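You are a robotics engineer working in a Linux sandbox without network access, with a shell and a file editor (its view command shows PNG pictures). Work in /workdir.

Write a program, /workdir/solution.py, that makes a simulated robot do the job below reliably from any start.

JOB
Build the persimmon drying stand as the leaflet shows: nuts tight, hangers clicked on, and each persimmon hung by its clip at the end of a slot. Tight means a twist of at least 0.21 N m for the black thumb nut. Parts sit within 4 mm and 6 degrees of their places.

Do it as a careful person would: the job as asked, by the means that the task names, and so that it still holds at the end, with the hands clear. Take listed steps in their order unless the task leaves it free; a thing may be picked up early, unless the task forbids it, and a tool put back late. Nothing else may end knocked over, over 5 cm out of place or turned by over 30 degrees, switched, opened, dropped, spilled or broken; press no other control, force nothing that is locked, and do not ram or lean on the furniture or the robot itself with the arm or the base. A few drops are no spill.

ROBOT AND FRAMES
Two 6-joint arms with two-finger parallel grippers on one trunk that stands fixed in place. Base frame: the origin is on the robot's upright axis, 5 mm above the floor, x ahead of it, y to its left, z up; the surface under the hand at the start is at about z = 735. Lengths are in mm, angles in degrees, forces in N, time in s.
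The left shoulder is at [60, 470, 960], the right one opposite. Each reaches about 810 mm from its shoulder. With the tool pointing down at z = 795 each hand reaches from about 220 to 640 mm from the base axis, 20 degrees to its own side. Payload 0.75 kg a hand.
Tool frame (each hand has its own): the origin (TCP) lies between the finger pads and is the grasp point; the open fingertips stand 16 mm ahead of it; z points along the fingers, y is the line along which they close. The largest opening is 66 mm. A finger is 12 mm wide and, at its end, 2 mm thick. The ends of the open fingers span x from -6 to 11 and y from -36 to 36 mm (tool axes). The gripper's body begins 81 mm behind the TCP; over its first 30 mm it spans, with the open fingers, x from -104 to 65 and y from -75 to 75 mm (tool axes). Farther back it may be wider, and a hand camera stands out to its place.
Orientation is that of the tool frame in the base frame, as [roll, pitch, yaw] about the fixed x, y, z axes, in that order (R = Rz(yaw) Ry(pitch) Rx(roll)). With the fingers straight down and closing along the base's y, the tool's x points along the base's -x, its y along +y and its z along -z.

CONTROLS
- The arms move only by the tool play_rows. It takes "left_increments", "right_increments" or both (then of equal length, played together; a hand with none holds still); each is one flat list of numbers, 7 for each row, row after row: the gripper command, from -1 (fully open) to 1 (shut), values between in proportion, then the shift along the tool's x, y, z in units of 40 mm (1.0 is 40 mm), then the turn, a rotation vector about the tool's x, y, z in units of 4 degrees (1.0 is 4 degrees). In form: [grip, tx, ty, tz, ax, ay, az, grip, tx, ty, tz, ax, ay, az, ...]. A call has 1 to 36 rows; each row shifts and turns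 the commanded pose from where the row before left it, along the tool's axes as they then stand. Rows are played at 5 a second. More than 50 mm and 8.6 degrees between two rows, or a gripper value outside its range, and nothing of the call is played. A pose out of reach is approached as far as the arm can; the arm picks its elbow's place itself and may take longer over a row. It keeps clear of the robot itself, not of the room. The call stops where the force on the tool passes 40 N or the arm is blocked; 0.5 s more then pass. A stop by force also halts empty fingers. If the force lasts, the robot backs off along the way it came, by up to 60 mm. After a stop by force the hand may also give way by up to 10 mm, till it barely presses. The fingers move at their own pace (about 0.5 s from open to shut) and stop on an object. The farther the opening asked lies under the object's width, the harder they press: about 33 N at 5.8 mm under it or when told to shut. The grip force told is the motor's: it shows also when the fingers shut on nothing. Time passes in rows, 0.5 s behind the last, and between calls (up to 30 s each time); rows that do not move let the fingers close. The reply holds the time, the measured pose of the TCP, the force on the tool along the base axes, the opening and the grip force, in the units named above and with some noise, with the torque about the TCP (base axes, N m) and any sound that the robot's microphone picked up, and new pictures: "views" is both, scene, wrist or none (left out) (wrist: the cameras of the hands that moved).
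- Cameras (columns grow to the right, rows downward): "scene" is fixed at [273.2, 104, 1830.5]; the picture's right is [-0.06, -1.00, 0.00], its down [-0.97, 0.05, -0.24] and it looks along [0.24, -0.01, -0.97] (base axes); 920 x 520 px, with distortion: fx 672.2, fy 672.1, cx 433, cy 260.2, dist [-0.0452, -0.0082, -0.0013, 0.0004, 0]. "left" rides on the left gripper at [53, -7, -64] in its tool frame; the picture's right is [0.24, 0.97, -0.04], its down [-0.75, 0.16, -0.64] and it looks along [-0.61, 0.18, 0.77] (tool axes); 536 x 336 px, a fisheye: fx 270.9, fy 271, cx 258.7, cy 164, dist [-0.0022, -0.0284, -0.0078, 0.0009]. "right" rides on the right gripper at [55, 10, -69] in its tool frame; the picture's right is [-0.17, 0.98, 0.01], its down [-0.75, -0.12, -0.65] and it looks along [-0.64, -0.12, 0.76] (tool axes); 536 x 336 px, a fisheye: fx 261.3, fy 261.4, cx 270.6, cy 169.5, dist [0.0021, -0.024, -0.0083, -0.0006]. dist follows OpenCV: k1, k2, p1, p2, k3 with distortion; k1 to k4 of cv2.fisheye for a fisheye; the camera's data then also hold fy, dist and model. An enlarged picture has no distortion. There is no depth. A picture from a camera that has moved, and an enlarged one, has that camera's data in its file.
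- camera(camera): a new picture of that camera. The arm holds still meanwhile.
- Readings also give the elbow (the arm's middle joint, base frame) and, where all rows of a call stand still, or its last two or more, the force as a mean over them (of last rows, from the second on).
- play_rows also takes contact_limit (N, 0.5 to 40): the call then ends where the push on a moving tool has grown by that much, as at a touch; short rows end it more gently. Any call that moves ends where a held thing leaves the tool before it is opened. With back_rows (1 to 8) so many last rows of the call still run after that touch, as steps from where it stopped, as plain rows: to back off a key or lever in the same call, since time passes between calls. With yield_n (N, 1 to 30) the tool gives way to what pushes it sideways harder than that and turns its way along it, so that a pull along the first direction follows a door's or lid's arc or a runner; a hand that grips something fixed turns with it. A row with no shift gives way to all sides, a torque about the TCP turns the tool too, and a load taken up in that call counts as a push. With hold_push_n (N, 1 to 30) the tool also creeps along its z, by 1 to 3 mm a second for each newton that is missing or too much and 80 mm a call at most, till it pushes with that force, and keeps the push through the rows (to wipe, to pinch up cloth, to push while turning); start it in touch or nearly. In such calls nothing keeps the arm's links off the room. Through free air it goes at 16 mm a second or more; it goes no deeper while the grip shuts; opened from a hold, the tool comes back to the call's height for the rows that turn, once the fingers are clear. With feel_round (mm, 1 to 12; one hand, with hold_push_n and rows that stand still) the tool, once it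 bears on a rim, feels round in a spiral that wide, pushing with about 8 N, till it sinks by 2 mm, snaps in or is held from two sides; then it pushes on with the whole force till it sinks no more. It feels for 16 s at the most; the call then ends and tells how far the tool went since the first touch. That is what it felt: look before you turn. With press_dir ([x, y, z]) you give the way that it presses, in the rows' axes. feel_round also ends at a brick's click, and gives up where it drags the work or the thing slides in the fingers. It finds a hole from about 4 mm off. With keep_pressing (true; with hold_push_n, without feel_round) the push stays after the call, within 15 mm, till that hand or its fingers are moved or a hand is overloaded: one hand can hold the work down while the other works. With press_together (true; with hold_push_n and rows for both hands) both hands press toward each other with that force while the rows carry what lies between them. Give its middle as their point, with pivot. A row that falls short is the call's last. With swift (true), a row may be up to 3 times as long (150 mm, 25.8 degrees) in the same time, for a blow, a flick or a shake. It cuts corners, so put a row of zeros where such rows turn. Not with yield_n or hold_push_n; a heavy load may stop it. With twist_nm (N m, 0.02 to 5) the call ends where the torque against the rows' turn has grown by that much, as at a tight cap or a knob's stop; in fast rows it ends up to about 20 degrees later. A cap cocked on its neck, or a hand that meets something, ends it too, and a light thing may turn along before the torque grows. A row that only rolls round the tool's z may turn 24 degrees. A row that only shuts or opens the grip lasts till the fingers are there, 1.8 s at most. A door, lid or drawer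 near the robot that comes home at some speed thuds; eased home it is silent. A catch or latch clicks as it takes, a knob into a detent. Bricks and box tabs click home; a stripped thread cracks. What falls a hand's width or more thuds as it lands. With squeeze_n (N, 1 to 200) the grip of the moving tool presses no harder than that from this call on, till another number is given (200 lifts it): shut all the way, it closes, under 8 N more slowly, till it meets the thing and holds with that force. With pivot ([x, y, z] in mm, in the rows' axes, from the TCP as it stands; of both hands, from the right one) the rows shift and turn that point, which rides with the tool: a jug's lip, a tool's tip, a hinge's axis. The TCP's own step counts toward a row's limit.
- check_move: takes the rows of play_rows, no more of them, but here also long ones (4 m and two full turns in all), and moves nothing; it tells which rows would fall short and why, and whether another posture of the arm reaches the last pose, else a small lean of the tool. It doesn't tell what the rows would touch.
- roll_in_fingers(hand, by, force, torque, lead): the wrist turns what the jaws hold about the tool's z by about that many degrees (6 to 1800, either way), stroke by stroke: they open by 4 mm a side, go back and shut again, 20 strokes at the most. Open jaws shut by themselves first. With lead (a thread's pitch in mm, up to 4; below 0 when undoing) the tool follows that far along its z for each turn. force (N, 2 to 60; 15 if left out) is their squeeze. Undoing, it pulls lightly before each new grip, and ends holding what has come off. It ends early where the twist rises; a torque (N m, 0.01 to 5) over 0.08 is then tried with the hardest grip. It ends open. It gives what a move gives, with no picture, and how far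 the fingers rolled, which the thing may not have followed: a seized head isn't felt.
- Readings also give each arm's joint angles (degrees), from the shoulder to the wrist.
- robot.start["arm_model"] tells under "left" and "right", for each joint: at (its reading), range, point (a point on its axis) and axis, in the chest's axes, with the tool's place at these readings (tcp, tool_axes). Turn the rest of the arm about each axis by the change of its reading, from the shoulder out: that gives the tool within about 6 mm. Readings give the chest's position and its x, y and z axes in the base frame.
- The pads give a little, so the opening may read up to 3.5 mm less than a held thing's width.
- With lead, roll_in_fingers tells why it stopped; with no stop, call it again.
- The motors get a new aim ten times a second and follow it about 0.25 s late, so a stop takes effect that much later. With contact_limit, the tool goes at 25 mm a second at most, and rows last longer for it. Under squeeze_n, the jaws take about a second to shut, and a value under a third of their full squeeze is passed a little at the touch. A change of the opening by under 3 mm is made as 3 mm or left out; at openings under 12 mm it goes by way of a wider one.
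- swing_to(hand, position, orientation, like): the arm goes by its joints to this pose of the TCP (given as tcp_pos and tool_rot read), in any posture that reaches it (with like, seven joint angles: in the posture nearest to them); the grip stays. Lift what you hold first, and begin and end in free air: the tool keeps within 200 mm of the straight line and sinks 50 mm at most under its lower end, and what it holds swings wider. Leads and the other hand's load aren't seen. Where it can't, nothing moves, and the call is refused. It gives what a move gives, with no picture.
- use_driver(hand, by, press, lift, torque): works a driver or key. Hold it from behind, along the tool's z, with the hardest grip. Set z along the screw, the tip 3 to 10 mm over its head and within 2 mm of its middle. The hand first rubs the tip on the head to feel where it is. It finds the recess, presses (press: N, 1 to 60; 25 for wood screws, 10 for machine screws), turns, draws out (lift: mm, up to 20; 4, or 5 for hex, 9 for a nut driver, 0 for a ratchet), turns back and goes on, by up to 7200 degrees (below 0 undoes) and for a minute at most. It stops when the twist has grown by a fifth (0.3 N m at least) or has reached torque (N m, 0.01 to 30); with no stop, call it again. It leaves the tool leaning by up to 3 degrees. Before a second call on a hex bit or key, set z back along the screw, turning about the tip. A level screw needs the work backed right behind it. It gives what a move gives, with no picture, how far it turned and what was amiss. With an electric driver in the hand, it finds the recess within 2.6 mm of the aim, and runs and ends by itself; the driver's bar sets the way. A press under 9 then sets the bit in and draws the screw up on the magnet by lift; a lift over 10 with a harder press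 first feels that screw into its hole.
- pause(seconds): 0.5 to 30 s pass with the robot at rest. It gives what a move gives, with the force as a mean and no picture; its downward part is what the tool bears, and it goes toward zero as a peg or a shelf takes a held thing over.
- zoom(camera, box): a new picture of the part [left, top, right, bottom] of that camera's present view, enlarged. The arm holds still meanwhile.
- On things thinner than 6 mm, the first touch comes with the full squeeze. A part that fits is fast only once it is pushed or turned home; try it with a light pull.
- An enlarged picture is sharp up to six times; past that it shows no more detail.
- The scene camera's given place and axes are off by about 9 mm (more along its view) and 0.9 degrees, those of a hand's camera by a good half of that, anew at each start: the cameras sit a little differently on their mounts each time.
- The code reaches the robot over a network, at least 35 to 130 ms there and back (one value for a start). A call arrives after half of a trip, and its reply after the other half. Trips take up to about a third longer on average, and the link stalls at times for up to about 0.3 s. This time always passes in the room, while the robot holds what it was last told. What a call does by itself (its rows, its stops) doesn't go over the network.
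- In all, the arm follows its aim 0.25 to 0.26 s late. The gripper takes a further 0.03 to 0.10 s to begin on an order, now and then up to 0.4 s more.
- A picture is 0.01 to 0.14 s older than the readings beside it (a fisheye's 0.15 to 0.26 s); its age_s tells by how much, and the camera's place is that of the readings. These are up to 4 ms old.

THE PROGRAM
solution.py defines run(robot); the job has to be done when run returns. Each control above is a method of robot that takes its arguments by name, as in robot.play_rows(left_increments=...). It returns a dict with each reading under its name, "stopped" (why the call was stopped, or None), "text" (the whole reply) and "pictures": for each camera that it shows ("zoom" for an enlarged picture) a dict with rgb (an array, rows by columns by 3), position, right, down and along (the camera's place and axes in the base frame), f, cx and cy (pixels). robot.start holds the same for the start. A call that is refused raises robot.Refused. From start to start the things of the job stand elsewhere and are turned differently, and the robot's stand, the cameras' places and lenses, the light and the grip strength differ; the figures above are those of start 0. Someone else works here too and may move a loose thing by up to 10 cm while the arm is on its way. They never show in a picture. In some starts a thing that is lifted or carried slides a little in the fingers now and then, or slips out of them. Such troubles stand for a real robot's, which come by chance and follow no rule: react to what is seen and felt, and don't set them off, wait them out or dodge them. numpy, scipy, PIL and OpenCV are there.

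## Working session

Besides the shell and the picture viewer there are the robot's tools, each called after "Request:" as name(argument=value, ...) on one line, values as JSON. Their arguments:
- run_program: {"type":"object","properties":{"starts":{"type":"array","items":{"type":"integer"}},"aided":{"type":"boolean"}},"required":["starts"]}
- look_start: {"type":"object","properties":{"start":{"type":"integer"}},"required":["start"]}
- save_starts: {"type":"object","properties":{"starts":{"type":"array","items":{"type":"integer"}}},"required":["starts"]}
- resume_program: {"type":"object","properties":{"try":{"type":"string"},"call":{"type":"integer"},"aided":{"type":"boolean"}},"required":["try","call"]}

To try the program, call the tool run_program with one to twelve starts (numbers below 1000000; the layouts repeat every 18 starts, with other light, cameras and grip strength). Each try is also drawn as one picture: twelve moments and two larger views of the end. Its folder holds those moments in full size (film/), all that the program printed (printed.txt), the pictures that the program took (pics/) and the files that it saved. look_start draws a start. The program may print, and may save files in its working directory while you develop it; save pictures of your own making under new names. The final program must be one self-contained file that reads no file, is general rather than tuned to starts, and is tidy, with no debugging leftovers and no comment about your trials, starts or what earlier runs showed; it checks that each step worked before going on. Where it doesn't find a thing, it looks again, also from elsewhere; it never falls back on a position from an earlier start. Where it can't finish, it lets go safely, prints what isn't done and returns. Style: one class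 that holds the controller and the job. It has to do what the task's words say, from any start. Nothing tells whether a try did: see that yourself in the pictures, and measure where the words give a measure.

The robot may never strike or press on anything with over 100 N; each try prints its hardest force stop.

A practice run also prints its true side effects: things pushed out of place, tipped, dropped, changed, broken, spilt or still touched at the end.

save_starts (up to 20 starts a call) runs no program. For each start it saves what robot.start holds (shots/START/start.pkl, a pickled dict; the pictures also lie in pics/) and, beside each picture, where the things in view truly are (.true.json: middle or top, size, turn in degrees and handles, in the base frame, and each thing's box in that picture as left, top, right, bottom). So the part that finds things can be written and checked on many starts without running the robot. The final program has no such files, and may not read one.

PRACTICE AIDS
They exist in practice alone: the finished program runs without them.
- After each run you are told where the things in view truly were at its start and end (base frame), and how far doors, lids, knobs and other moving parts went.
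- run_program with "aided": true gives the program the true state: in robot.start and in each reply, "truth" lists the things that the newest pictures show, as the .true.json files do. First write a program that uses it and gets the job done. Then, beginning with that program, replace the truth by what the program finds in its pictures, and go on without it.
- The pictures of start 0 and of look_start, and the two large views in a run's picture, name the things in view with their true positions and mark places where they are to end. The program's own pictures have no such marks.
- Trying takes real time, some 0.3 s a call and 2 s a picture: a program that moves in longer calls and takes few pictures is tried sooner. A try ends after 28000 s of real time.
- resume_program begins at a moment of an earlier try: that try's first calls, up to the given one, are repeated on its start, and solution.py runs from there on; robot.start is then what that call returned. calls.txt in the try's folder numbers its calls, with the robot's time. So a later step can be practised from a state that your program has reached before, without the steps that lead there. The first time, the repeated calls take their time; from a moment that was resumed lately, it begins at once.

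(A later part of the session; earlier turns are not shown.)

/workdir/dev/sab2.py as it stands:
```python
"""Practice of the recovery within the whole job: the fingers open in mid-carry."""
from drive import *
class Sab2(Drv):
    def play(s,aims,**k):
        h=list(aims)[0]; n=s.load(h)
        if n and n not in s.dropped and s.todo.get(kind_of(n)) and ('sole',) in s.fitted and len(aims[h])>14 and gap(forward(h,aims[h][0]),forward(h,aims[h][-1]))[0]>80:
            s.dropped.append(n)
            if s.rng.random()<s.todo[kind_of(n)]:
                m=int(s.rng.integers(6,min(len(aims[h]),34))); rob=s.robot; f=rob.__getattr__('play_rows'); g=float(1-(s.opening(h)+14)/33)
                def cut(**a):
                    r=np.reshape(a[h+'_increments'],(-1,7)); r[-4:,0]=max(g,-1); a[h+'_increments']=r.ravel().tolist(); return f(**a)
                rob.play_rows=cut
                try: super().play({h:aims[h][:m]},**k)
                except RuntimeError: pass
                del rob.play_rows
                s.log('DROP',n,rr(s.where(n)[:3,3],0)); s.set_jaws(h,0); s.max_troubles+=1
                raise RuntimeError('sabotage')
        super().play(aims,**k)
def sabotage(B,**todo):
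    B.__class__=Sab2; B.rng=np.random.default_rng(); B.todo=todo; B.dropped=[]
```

Request:
run_program(starts=[38,40,41,42,44,45], aided=true)

```text
start 38: the program ran to its end; ended at 2648 s after 1516 calls; force stops 1, the hardest at 40 N; side effects: none; picture: runs/045_start38/film.png
truly, at the start (base frame, mm): drying stand sole middle [594.0, 92.0, 746.0], turned -101.0 degrees; notched beam middle [395.0, 34.0, 744.0], turned -84.0 degrees; stand post middle [625.0, -180.0, 815.0], turned 98.0 degrees; stand post middle [687.0, -170.0, 815.0], turned 98.0 degrees; peeled persimmon middle [412.0, 307.0, 770.0], turned -105.0 degrees; peeled persimmon middle [486.0, 338.0, 770.0], turned -83.0 degrees; peeled persimmon middle [636.0, 320.0, 770.0], turned -98.0 degrees; peeled persimmon middle [274.0, 381.0, 770.0], turned -64.0 degrees; peeled persimmon middle [433.0, 407.0, 770.0], turned -104.0 degrees; peeled persimmon middle [492.0, 446.0, 770.0], turned -89.0 degrees; black thumb nut middle [524.0, -205.0, 741.0], turned -96.0 degrees; black thumb nut middle [543.0, -132.0, 741.0], turned -92.0 degrees; green fruit hanger middle [480.0, -374.0, 749.0], turned 9.0 degrees; green fruit hanger middle [572.0, -333.0, 749.0], turned 11.0 degrees; green fruit hanger middle [678.0, -328.0, 749.0], turned -23.0 degrees
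truly, at the end (base frame, mm): drying stand sole middle [350.0, -3.0, 746.0], turned -92.0 degrees; notched beam middle [350.0, -3.0, 872.0], turned -92.0 degrees; stand post middle [346.0, -135.0, 815.0], turned 87.0 degrees; stand post middle [355.0, 129.0, 815.0], turned 177.0 degrees; peeled persimmon middle [412.0, 307.0, 770.0], turned -105.0 degrees; peeled persimmon middle [486.0, 338.0, 770.0], turned -83.0 degrees; peeled persimmon middle [636.0, 320.0, 770.0], turned -98.0 degrees; peeled persimmon middle [274.0, 381.0, 770.0], turned -64.0 degrees; peeled persimmon middle [433.0, 407.0, 770.0], turned -104.0 degrees; peeled persimmon middle [492.0, 446.0, 770.0], turned -89.0 degrees; black thumb nut middle [355.0, 129.0, 891.0], turned 144.0 degrees; black thumb nut middle [345.0, -135.0, 891.0], turned 138.0 degrees; green fruit hanger middle [348.0, -73.0, 880.0], turned -92.0 degrees; green fruit hanger middle [503.0, -305.0, 749.0], turned 55.0 degrees; green fruit hanger middle [678.0, -328.0, 749.0], turned -23.0 degrees; drying stand leaflet middle [836.0, 43.0, 858.0], turned -84.0 degrees

start 40: the program ran to its end; ended at 2590 s after 874 calls; force stops 0; side effects: none; picture: runs/045_start40/film.png
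truly, at the start (base frame, mm): drying stand sole middle [576.0, -50.0, 753.0], turned -81.0 degrees; notched beam middle [427.0, -115.0, 751.0], turned -70.0 degrees; stand post middle [672.0, -271.0, 820.0], turned 100.0 degrees; stand post middle [733.0, -262.0, 820.0], turned 98.0 degrees; peeled persimmon middle [369.0, 188.0, 776.0], turned -97.0 degrees; peeled persimmon middle [463.0, 172.0, 776.0], turned -81.0 degrees; peeled persimmon middle [552.0, 176.0, 776.0], turned -72.0 degrees; peeled persimmon middle [309.0, 257.0, 776.0], turned -53.0 degrees; peeled persimmon middle [385.0, 267.0, 776.0], turned -84.0 degrees; peeled persimmon middle [575.0, 325.0, 776.0], turned -68.0 degrees; black thumb nut middle [535.0, -265.0, 748.0], turned -57.0 degrees; black thumb nut middle [434.0, -339.0, 748.0], turned -52.0 degrees; green fruit hanger middle [571.0, -445.0, 756.0], turned 21.0 degrees; green fruit hanger middle [649.0, -402.0, 756.0], turned 11.0 degrees; green fruit hanger middle [759.0, -414.0, 756.0], turned 53.0 degrees; post block middle [703.0, -266.0, 753.0], turned -82.0 degrees
truly, at the end (base frame, mm): drying stand sole middle [349.0, -2.0, 753.0], turned -88.0 degrees; notched beam middle [349.0, -1.0, 875.0], turned -88.0 degrees; stand post middle [353.0, -130.0, 820.0], turned 92.0 degrees; stand post middle [345.0, 127.0, 820.0], turned -178.0 degrees; peeled persimmon middle [327.0, 395.0, 776.0], turned -151.0 degrees; peeled persimmon middle [461.0, 400.0, 776.0], turned -30.0 degrees; peeled persimmon middle [552.0, 176.0, 776.0], turned -72.0 degrees; peeled persimmon middle [309.0, 257.0, 776.0], turned -53.0 degrees; peeled persimmon middle [385.0, 267.0, 776.0], turned -84.0 degrees; peeled persimmon middle [575.0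, 325.0, 776.0], turned -68.0 degrees; black thumb nut middle [460.0, 60.0, 748.0], turned -112.0 degrees; black thumb nut middle [443.0, -194.0, 753.0], turned 100.0 degrees; green fruit hanger middle [571.0, -445.0, 756.0], turned 21.0 degrees; green fruit hanger middle [649.0, -402.0, 756.0], turned 11.0 degrees; green fruit hanger middle [759.0, -414.0, 756.0], turned 53.0 degrees; post block middle [701.0, -266.0, 753.0], turned -81.0 degrees

start 41: the program ran to its end; ended at 2573 s after 1132 calls; force stops 0; side effects: ps post is still touched; picture: runs/045_start41/film.png
truly, at the start (base frame, mm): drying stand sole middle [568.0, -9.0, 758.0], turned -100.0 degrees; notched beam middle [430.0, -6.0, 756.0], turned -96.0 degrees; stand post middle [516.0, -259.0, 834.0], turned 86.0 degrees; stand post middle [584.0, -264.0, 834.0], turned 86.0 degrees; peeled persimmon middle [355.0, 150.0, 785.0], turned -108.0 degrees; peeled persimmon middle [529.0, 245.0, 785.0], turned -104.0 degrees; peeled persimmon middle [630.0, 206.0, 785.0], turned -82.0 degrees; peeled persimmon middle [324.0, 256.0, 785.0], turned -136.0 degrees; peeled persimmon middle [523.0, 356.0, 785.0], turned -99.0 degrees; peeled persimmon middle [640.0, 324.0, 785.0], turned -73.0 degrees; black thumb nut middle [312.0, -91.0, 753.0], turned -79.0 degrees; black thumb nut middle [320.0, -194.0, 753.0], turned -90.0 degrees; green fruit hanger middle [419.0, -421.0, 762.0], turned 21.0 degrees; green fruit hanger middle [521.0, -403.0, 762.0], turned -2.0 degrees; green fruit hanger middle [655.0, -344.0, 762.0], turned 0.0 degrees; post block middle [550.0, -262.0, 758.0], turned -94.0 degrees
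truly, at the end (base frame, mm): drying stand sole middle [355.0, -3.0, 758.0], turned -91.0 degrees; notched beam middle [291.0, -2.0, 784.0], turned -91.0 degrees; stand post middle [353.0, -147.0, 834.0], turned 90.0 degrees; stand post middle [149.0, -281.0, 847.0], turned 149.0 degrees; peeled persimmon middle [383.0, 381.0, 785.0], turned -116.0 degrees; peeled persimmon middle [529.0, 245.0, 785.0], turned -104.0 degrees; peeled persimmon middle [630.0, 206.0, 785.0], turned -82.0 degrees; peeled persimmon middle [324.0, 256.0, 785.0], turned -136.0 degrees; peeled persimmon middle [523.0, 356.0, 785.0], turned -99.0 degrees; peeled persimmon middle [640.0, 324.0, 785.0], turned -73.0 degrees; black thumb nut middle [414.0, -272.0, 753.0], turned -30.0 degrees; black thumb nut middle [491.0, 44.0, 753.0], turned -137.0 degrees; green fruit hanger middle [419.0, -421.0, 762.0], turned 21.0 degrees; green fruit hanger middle [521.0, -403.0, 762.0], turned -2.0 degrees; green fruit hanger middle [655.0, -344.0, 762.0], turned 0.0 degrees; post block middle [550.0, -262.0, 758.0], turned -94.0 degrees

start 42: the program ran to its end; ended at 1116 s after 628 calls; force stops 9, the hardest at 59 N; side effects: ps beam is still touched; ps nut is still touched; picture: runs/045_start42/film.png
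truly, at the start (base frame, mm): drying stand sole middle [543.0, 73.0, 752.0], turned -88.0 degrees; notched beam middle [385.0, -13.0, 750.0], turned -105.0 degrees; stand post middle [501.0, -206.0, 819.0], turned 103.0 degrees; stand post middle [560.0, -193.0, 819.0], turned 103.0 degrees; peeled persimmon middle [430.0, 286.0, 776.0], turned -71.0 degrees; peeled persimmon middle [533.0, 310.0, 776.0], turned -71.0 degrees; peeled persimmon middle [669.0, 319.0, 776.0], turned -104.0 degrees; peeled persimmon middle [417.0, 407.0, 776.0], turned -87.0 degrees; peeled persimmon middle [516.0, 403.0, 776.0], turned -109.0 degrees; peeled persimmon middle [692.0, 405.0, 776.0], turned -102.0 degrees; black thumb nut middle [323.0, -54.0, 748.0], turned -76.0 degrees; black thumb nut middle [468.0, -298.0, 748.0], turned -76.0 degrees; green fruit hanger middle [381.0, -237.0, 756.0], turned -21.0 degrees; green fruit hanger middle [677.0, -331.0, 756.0], turned 2.0 degrees; green fruit hanger middle [535.0, -328.0, 756.0], turned 4.0 degrees; post block middle [530.0, -199.0, 752.0], turned -77.0 degrees
truly, at the end (base frame, mm): drying stand sole middle [343.0, -2.0, 752.0], turned -90.0 degrees; notched beam middle [266.0, -235.0, 1020.0], turned -160.0 degrees; stand post middle [166.0, -307.0, 961.0], turned 140.0 degrees; stand post middle [363.0, 213.0, 761.0], turned -30.0 degrees; peeled persimmon middle [430.0, 286.0, 776.0], turned -71.0 degrees; peeled persimmon middle [533.0, 310.0, 776.0], turned -71.0 degrees; peeled persimmon middle [669.0, 319.0, 776.0], turned -104.0 degrees; peeled persimmon middle [417.0, 407.0, 776.0], turned -87.0 degrees; peeled persimmon middle [516.0, 403.0, 776.0], turned -109.0 degrees; peeled persimmon middle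 [692.0, 405.0, 776.0], turned -102.0 degrees; black thumb nut middle [461.0, 48.0, 748.0], turned 93.0 degrees; black thumb nut middle [141.0, -265.0, 1024.0], turned -36.0 degrees; green fruit hanger middle [390.0, -376.0, 756.0], turned -41.0 degrees; green fruit hanger middle [677.0, -331.0, 756.0], turned 2.0 degrees; green fruit hanger middle [536.0, -328.0, 756.0], turned 9.0 degrees
Not done: nut -1
Not done: twist -1
Not done: nut 1
Not done: twist 1
Not done: hanger -1
Not done: hanger 0
Not done: hanger 1
Not done: persimmon -1 1
Not done: persimmon 0 1
Not done: persimmon 1 1
Not done: persimmon -1 -1
Not done: persimmon 0 -1
Not done: persimmon 1 -1
Not done: inspection

start 44: the program ran to its end; ended at 1326 s after 659 calls; force stops 0; side effects: none; picture: runs/045_start44/film.png
truly, at the start (base frame, mm): drying stand sole middle [613.0, 59.0, 757.0], turned -77.0 degrees; notched beam middle [465.0, 51.0, 755.0], turned -86.0 degrees; stand post middle [525.0, -193.0, 829.0], turned 90.0 degrees; stand post middle [591.0, -193.0, 829.0], turned 90.0 degrees; peeled persimmon middle [367.0, 201.0, 782.0], turned -89.0 degrees; peeled persimmon middle [469.0, 284.0, 782.0], turned -96.0 degrees; peeled persimmon middle [554.0, 311.0, 782.0], turned -102.0 degrees; peeled persimmon middle [409.0, 387.0, 782.0], turned -95.0 degrees; peeled persimmon middle [510.0, 372.0, 782.0], turned -70.0 degrees; peeled persimmon middle [653.0, 403.0, 782.0], turned -83.0 degrees; black thumb nut middle [406.0, -109.0, 752.0], turned -85.0 degrees; black thumb nut middle [376.0, -206.0, 752.0], turned -74.0 degrees; green fruit hanger middle [481.0, -364.0, 760.0], turned -36.0 degrees; green fruit hanger middle [583.0, -323.0, 760.0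], turned -8.0 degrees; green fruit hanger middle [705.0, -310.0, 760.0], turned 36.0 degrees; post block middle [558.0, -193.0, 757.0], turned -90.0 degrees
truly, at the end (base frame, mm): drying stand sole middle [350.0, -5.0, 757.0], turned -89.0 degrees; notched beam middle [351.0, -5.0, 889.0], turned -89.0 degrees; stand post middle [352.0, -143.0, 829.0], turned 91.0 degrees; stand post middle [348.0, 133.0, 829.0], turned -179.0 degrees; peeled persimmon middle [312.0, 321.0, 782.0], turned -68.0 degrees; peeled persimmon middle [469.0, 284.0, 782.0], turned -96.0 degrees; peeled persimmon middle [554.0, 311.0, 782.0], turned -102.0 degrees; peeled persimmon middle [409.0, 387.0, 782.0], turned -95.0 degrees; peeled persimmon middle [510.0, 372.0, 782.0], turned -70.0 degrees; peeled persimmon middle [653.0, 403.0, 782.0], turned -83.0 degrees; black thumb nut middle [477.0, 52.0, 752.0], turned -70.0 degrees; black thumb nut middle [615.0, -246.0, 759.0], turned 18.0 degrees; green fruit hanger middle [480.0, -352.0, 760.0], turned 25.0 degrees; green fruit hanger middle [584.0, -319.0, 765.0], turned -13.0 degrees; green fruit hanger middle [705.0, -310.0, 760.0], turned 36.0 degrees
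Not done: nut -1
Not done: twist -1
Not done: nut 1
Not done: twist 1
Not done: hanger -1
Not done: hanger 0
Not done: hanger 1
Not done: persimmon -1 1
Not done: persimmon 0 1
Not done: persimmon 1 1
Not done: persimmon -1 -1
Not done: persimmon 0 -1
Not done: persimmon 1 -1
Not done: inspection

start 45: the program ran to its end; ended at 1981 s after 1042 calls; force stops 0; side effects: none; picture: runs/045_start45/film.png
truly, at the start (base frame, mm): drying stand sole middle [596.0, 46.0, 753.0], turned -86.0 degrees; notched beam middle [450.0, 68.0, 751.0], turned -90.0 degrees; stand post middle [560.0, -197.0, 829.0], turned 77.0 degrees; stand post middle [627.0, -213.0, 829.0], turned 72.0 degrees; peeled persimmon middle [381.0, 161.0, 780.0], turned -55.0 degrees; peeled persimmon middle [482.0, 291.0, 780.0], turned -71.0 degrees; peeled persimmon middle [586.0, 301.0, 780.0], turned -79.0 degrees; peeled persimmon middle [347.0, 257.0, 780.0], turned -110.0 degrees; peeled persimmon middle [493.0, 415.0, 780.0], turned -47.0 degrees; peeled persimmon middle [619.0, 371.0, 780.0], turned -72.0 degrees; black thumb nut middle [376.0, -201.0, 748.0], turned -91.0 degrees; black thumb nut middle [451.0, -270.0, 748.0], turned -68.0 degrees; green fruit hanger middle [515.0, -338.0, 757.0], turned -7.0 degrees; green fruit hanger middle [573.0, -347.0, 757.0], turned -2.0 degrees; green fruit hanger middle [727.0, -312.0, 757.0], turned -10.0 degrees; post block middle [594.0, -205.0, 753.0], turned -103.0 degrees
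truly, at the end (base frame, mm): drying stand sole middle [350.0, 30.0, 753.0], turned -88.0 degrees; notched beam middle [349.0, 30.0, 891.0], turned -88.0 degrees; stand post middle [355.0, -115.0, 829.0], turned 91.0 degrees; stand post middle [344.0, 175.0, 829.0], turned 91.0 degrees; peeled persimmon middle [360.0, 457.0, 780.0], turned -63.0 degrees; peeled persimmon middle [482.0, 291.0, 780.0], turned -71.0 degrees; peeled persimmon middle [586.0, 301.0, 780.0], turned -79.0 degrees; peeled persimmon middle [408.0, 325.0, 780.0], turned -113.0 degrees; peeled persimmon middle [493.0, 415.0, 780.0], turned -47.0 degrees; peeled persimmon middle [619.0, 371.0, 780.0], turned -72.0 degrees; black thumb nut middle [355.0, -115.0, 912.0], turned 107.0 degrees; black thumb nut middle [344.0, 175.0, 912.0], turned -117.0 degrees; green fruit hanger middle [477.0, 124.0, 754.0], turned 174.0 degrees; green fruit hanger middle [573.0, -347.0, 757.0], turned -2.0 degrees; green fruit hanger middle [727.0, -312.0, 757.0], turned -10.0 degrees
Not done: hanger -1
Not done: hanger 0
Not done: hanger 1
Not done: persimmon -1 1
Not done: persimmon 0 1
Not done: persimmon 1 1
Not done: persimmon -1 -1
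Not done: persimmon 0 -1
Not done: persimmon 1 -1
Not done: inspection
```

```bash
cd /workdir; ls; ls src tools dev; wc -l src/*.py; cat solution.py; ls -d */ ; ls tries 2>/dev/null | tail -20
```

```text
dev
pics
runs
shots
solution.py
src
src_bak1
src_bak2
src_bak3
start0
tmp
tools
dev:
__pycache__
allsv.sh
arm0.py
dbg.py
dims.py
drive.py
fitdev.py
geo.py
kin.py
lg.py
lk.py
plot.py
qs.py
replay.py
sab.py
sab2.py
se.py
ses.py
sv.py
t1.py
t10.py
t11.py
t12.py
t13.py
t14.py
t15.py
t16.py
t17.py
t18.py
t19.py
t2.py
t20.py
t21.py
t22.py
t23.py
t24.py
t25.py
t26.py
t27.py
t28.py
t29.py
t3.py
t30.py
t31.py
t32.py
t33.py
t34.py
t35.py
t4.py
t5.py
t6.py
t60.py
t61.py
t62.py
t63.py
t64.py
t65.py
t66.py
t67.py
t68.py
t7.py
t8.py
t9.py
vis.py
wrap_full.py
wrap_sab.py

src:
10_geo.py
20_shapes.py
30_vision.py
40_state.py
50_seeing.py
60_moving.py
70_handling.py
80_job.py
85_steps.py
90_run.py

tools:
cl
ed.py
last
lg
mont.py
ov
sum
win
  177 src/10_geo.py
  133 src/20_shapes.py
  146 src/30_vision.py
  238 src/40_state.py
  294 src/50_seeing.py
  204 src/60_moving.py
  269 src/70_handling.py
  115 src/80_job.py
  218 src/85_steps.py
    3 src/90_run.py
 1797 total
import sys; sys.path.insert(0,'/workdir/dev')
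from sab2 import *
def steps(B):
    sabotage(B,hanger=0.7,nut=0.8,post=0.6,beam=0.6); B.max_troubles=14; B.stop_after=('hanger',1); B.limit=3000; B.build()
def run(robot): session(robot,steps)
dev/
pics/
runs/
shots/
src/
src_bak1/
src_bak2/
src_bak3/
start0/
tmp/
tools/
```

```bash
cd /workdir; cat tools/sum; cat tools/win; cat tools/lg; cat tools/cl; cat dev/drive.py dev/sab2.py
```

```text
#!/bin/bash
# sum RUN : troubles and last step of each start
for d in /workdir/runs/$1*; do echo "== ${d##*/} last: $(grep -o 'CK [a-z]*_*[-0-9_]* ' $d/log.txt | grep -v -E 'trouble|end' | tail -1) $(tail -1 $d/log.txt | cut -c1-12)"; grep -E "TROUBLE|DROP|RESULT|FOUND|LOAD|ENDED|Error|MISSING|^  File|\] plan" $d/log.txt | sed 's/.*\[ *[0-9]* *\([0-9]*\)\] \([A-Zp]\)/\1 \2/; s/the arm was stopped: stopped in//; s/; the commanded pose is now the measured one//' | cut -c1-150; done
#!/bin/bash
# win RUN t0 t1 : log lines between two robot times
/workdir/tools/lg /workdir/runs/$1/log.txt | awk -v a=$2 -v b=$3 '{ if (match($0,/\|[0-9]+ /)) t=substr($0,RSTART+1,RLENGTH-2)+0; if (t>=a && t<=b) print }' | grep -v -E "REPLY|CK trouble|refreshed"
#!/bin/bash
sed 's/[a-z]* *[0-9]*@[0-9lrs,]*:0.00 /0 /g; s/persimmon/p/g; s/\[ *[0-9]* *\([0-9]*\)\] \([A-Za-z ]\)/|\1 \2/' "$@" | cut -c1-${W:-200}
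#!/usr/bin/env python3
"""cl RUN a b : calls with durations and picture numbers"""
import sys,glob,re
d='/workdir/runs/'+sys.argv[1]; P=sorted(int(re.search(r'(\d+)_zoom',f).group(1)) for f in glob.glob(d+'/pics/*_zoom.png')); k=0; t0=0; out=[]
for l in open(d+'/calls.txt'):
    n,t,_,c=l.split()[:4]; n=int(n); t=float(t)
    s=f'z{P[k]}' if c=='zoom' else (f'S{n}' if c=='swing_to' else f'{t-t0:.1f}'); k+=c=='zoom'; t0=t
    if int(sys.argv[2])<=n<=int(sys.argv[3]): out.append(s)
print(*out)
"""Runs steps with checkpoints, for resume_program."""
from dbg import *
import traceback
class Proxy:
    def __init__(s,robot,n=0): s._r=robot; s.n=n; s.start=robot.start; s.Refused=robot.Refused; s.B=None
    def __getattr__(s,k):
        f=getattr(s._r,k)
        def g(**a):
            s.n+=1; r=f(**a)
            if r.get('truth') and k in('zoom','camera'): s.B.truth=r['truth']
            return r
        return g
def rr(v,n=1): return '['+' '.join(f'{x:.{n}f}' for x in np.ravel(v))+']'
class Drv(Dbg):
    trace=False; clicked=False; limit=3300; stop_after=None; fumbles=0; max_troubles=8
    def guard(s):
        if time.time()-s.t0>s.limit: raise TimeoutError('watchdog')
    def plan(s,name,*a,**k):
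        s.guard(); t=time.time(); r=super().plan(name,*a,**k)
        if time.time()-t>15: s.log('plan',name,bool(r),time.time()-t)
        return r
    def fit(s,*a,**k): s.guard(); return super().fit(*a,**k)
    def find_load(s,hand):
        n=s.load(hand); b=s.local[n]; q=s.quiet; s.quiet=1; r=super().find_load(hand); s.quiet=q; s.log('LOAD',n,r,rr(turn_of(s.local[n]@inverse(b))),'tilt',tilt_of(s.where(n)),*[rr(e) for _,e in s.compare([n])]); return r
    def ck(s,tag):
        pickle.dump({k:v for k,v in s.__dict__.items() if k not in('robot','f','pics','t0')}|dict(n=s.robot.n),open(f'ck_{tag}.pkl','wb')); s.log('CK',tag,s.robot.n)
    def look(s,names,cameras,*a,**k):
        s.keep=True; s.pics=[]; before=s.remember(); r=super().look(names,cameras,*a,**k)
        if s.pics: pickle.dump((before,names,[{k:v for k,v in p.items() if k!='blurred'} for p in s.pics]),open(f"lk_{s.pics[0]['id']:03d}.pkl",'wb'))
        if s.quiet<2 or len(r)<len(names): s.log('look',*[f"{n} d{rr((s.local[n]-before[1][n])[:3,3])}{gap(s.local[n],before[1][n])[1]:.1f}"+''.join(' e'+rr(e) for _,e in s.compare([n])) for n in r])
        return r
    def play(s,aims,**k):
        super().play(aims,**k)
        for h in aims: open('lags.txt','a').write(' '.join(map(str,[SIDE[h],*s.joints[h].round(2),*(s.aim[h]-s.joints[h]).round(2),*s.reply[h+'_force'],*s.reply[h+'_wrist_torque']]))+'\n')
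        if s.trace:
            for h in aims: s.log('   ',h[0],rr(carry(s.where(h),(3,0,TIP))),'lag',rr(s.aim[h]-s.joints[h],2),'F',rr(s.reply[h+'_force'],0),'o',s.opening(h),s.reply.get('sound') or '')
    def settle(s,hand,T,keys=(PAD,),*a,**k):
        n=s.robot.n; m=s.miss(hand,T,keys); super().settle(hand,T,keys,*a,**k); s.log('settle',s.robot.n-n,rr(m),rr(s.miss(hand,T,keys)),gap(T,s.where(hand))[1])
    def creep(s,hand,T,keys,*a,**k):
        n=s.robot.n; super().creep(hand,T,keys,*a,**k); s.log('creep',s.robot.n-n,rr(s.miss(hand,T,keys)),gap(T,s.where(hand))[1])
    def push(s,hand,T,*a,**k):
        n=s.robot.n; t=s.trace; s.trace=s.tracepush; r=super().push(hand,T,*a,**k); s.trace=t; s.log('push',s.robot.n-n,r,rr(s.miss(hand,T,[PAD]))); return r
    tracepush=False
    def swing(s,hand,stations,*a,**k):
        super().swing(hand,stations,*a,**k); e=s.joints[hand]-stations[-1]
        if np.abs(e).max()>.8: s.log('SWING',hand,rr(e),len(stations))
    def note(s,r):
        super().note(r)
        x={k:v for k,v in r.items() if k not in('text','truth','pictures','clock','stops so far') and not k.startswith(('left','right','chest')) and v}
        if x: s.log('REPLY',x)
    def tow(s):
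        try: super().tow()
        finally: s.trace=False
    def lead(s,hand,path):
        if len(path)==40 and s.jaws[hand]>.99 and s.opening(hand)<3 and s.where(hand)[2,3]<790: s.trace=True; s.log('TOW',hand,180-tilt_of(s.where(hand)),'top',s.point('sole',SOLE_TOP*UP)[2])
        return super().lead(hand,path)
    def nut_height(s,*a):
        q=s.quiet; s.quiet=2; h=super().nut_height(*a); s.quiet=q; print(f'h={h:.2f}',end=' ',file=s.f); return h
    def grasp(s,name,hand,grip,width):
        s.log('GRASP',name,hand,'lean',round(180-tilt_of(grip)),'w',width,rr(s.where(name)[:3,3],0)); super().grasp(name,hand,grip,width)
    def attempt(s,action,*a):
        def act():
            try: action(*a)
            except Exception as t:
                if not isinstance(t,TimeoutError):
                    s.log('TROUBLE',action.__name__,t if isinstance(t,RuntimeError) else traceback.format_exc(limit=-2)); s.ck('trouble%d'%s.robot.n); s.max_troubles-=1
                if s.max_troubles<=0: raise TimeoutError('too many troubles')
                raise
        before=set(s.fitted)
        with __import__('contextlib').redirect_stdout(None): r=super().attempt(act)
        for step in set(s.fitted)-before:
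            s.ck('_'.join(map(str,step)))
            if step==s.stop_after: raise TimeoutError('stop')
        return r
    def survey(s):
        s.keep=True; s.pics=[]; q=s.quiet; s.quiet=1; super().survey(); s.quiet=q; s.save('survey.pkl'); s.pics=[]
        E=s.compare(); m=np.median([e for _,e in E if e is not None] or [np.zeros(5)],0)
        s.log('SURVEY',len(s.known()),round(s.scale,3),rr(m),*[n+(rr(e-m) if e is not None else ' MISSING') for n,e in E if e is None or np.abs(e-m).max()>3.5])
    def confirm(s,step,name):
        P=s.nearest(name,s.place(*step)); s.log('CONFIRM',step,rr(carry(s.where(name),KEYS[step[0]][0])-carry(P,KEYS[step[0]][0])),rr(turn_of(inverse(P)@s.where(name)))); super().confirm(step,name)
    def find(s,name,overview,hands):
        s.log('FIND',name); super().find(name,overview,hands)
        s.log('FOUND',name,*((rr(s.where(name)[:3,3]),tilt_of(s.where(name)),*[rr(e) for _,e in s.compare([name])]) if name in s.parent else ['NOT']))
    def search(s,names,pictures,*a,**k):
        if k.get('fallen'): pickle.dump((s.remember(),names,[{k:v for k,v in p.items() if k!='blurred'} for p in pictures],a),open(f"se_{pictures[0]['id']:03d}.pkl",'wb'))
        q=s.quiet; s.quiet=max(q,1); r=super().search(names,pictures,*a,**k); s.quiet=q; return r
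    def refresh(s):
        q=s.quiet; s.quiet=max(q,1); super().refresh(); s.quiet=q; s.log('refreshed')
def session(robot,steps,resume=None):
    P=Proxy(robot)
    if resume:
        d=pickle.load(open('/workdir/runs/%s/ck_%s.pkl'%resume,'rb')); P.n=d.pop('n'); B=Drv.__new__(Drv); B.__dict__.update(d)
        B.robot=P; B.f=open('log.txt','w'); B.t0=time.time(); B.pics=[]; B.trace=B.tracepush=False; B.stop_after=None; B.limit=3300; B.max_troubles=8; B.__dict__.setdefault('last_seen',{}); B.fitted['survey',]=None
    else: B=Drv(P)
    P.B=B
    try: steps(B)
    except TimeoutError as e: B.log('ENDED',e)
    except Exception: B.log(traceback.format_exc(limit=-3))
    B.log('CPU',round(time.process_time()),'MB',__import__('resource').getrusage(0).ru_maxrss//1024); B.ck('end')
"""Practice of the recovery within the whole job: the fingers open in mid-carry."""
from drive import *
class Sab2(Drv):
    def play(s,aims,**k):
        h=list(aims)[0]; n=s.load(h)
        if n and n not in s.dropped and s.todo.get(kind_of(n)) and ('sole',) in s.fitted and len(aims[h])>14 and gap(forward(h,aims[h][0]),forward(h,aims[h][-1]))[0]>80:
            s.dropped.append(n)
            if s.rng.random()<s.todo[kind_of(n)]:
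                m=int(s.rng.integers(6,min(len(aims[h]),34))); rob=s.robot; f=rob.__getattr__('play_rows'); g=float(1-(s.opening(h)+14)/33)
                def cut(**a):
                    r=np.reshape(a[h+'_increments'],(-1,7)); r[-4:,0]=max(g,-1); a[h+'_increments']=r.ravel().tolist(); return f(**a)
                rob.play_rows=cut
                try: super().play({h:aims[h][:m]},**k)
                except RuntimeError: pass
                del rob.play_rows
                s.log('DROP',n,rr(s.where(n)[:3,3],0)); s.set_jaws(h,0); s.max_troubles+=1
                raise RuntimeError('sabotage')
        super().play(aims,**k)
def sabotage(B,**todo):
    B.__class__=Sab2; B.rng=np.random.default_rng(); B.todo=todo; B.dropped=[]
```

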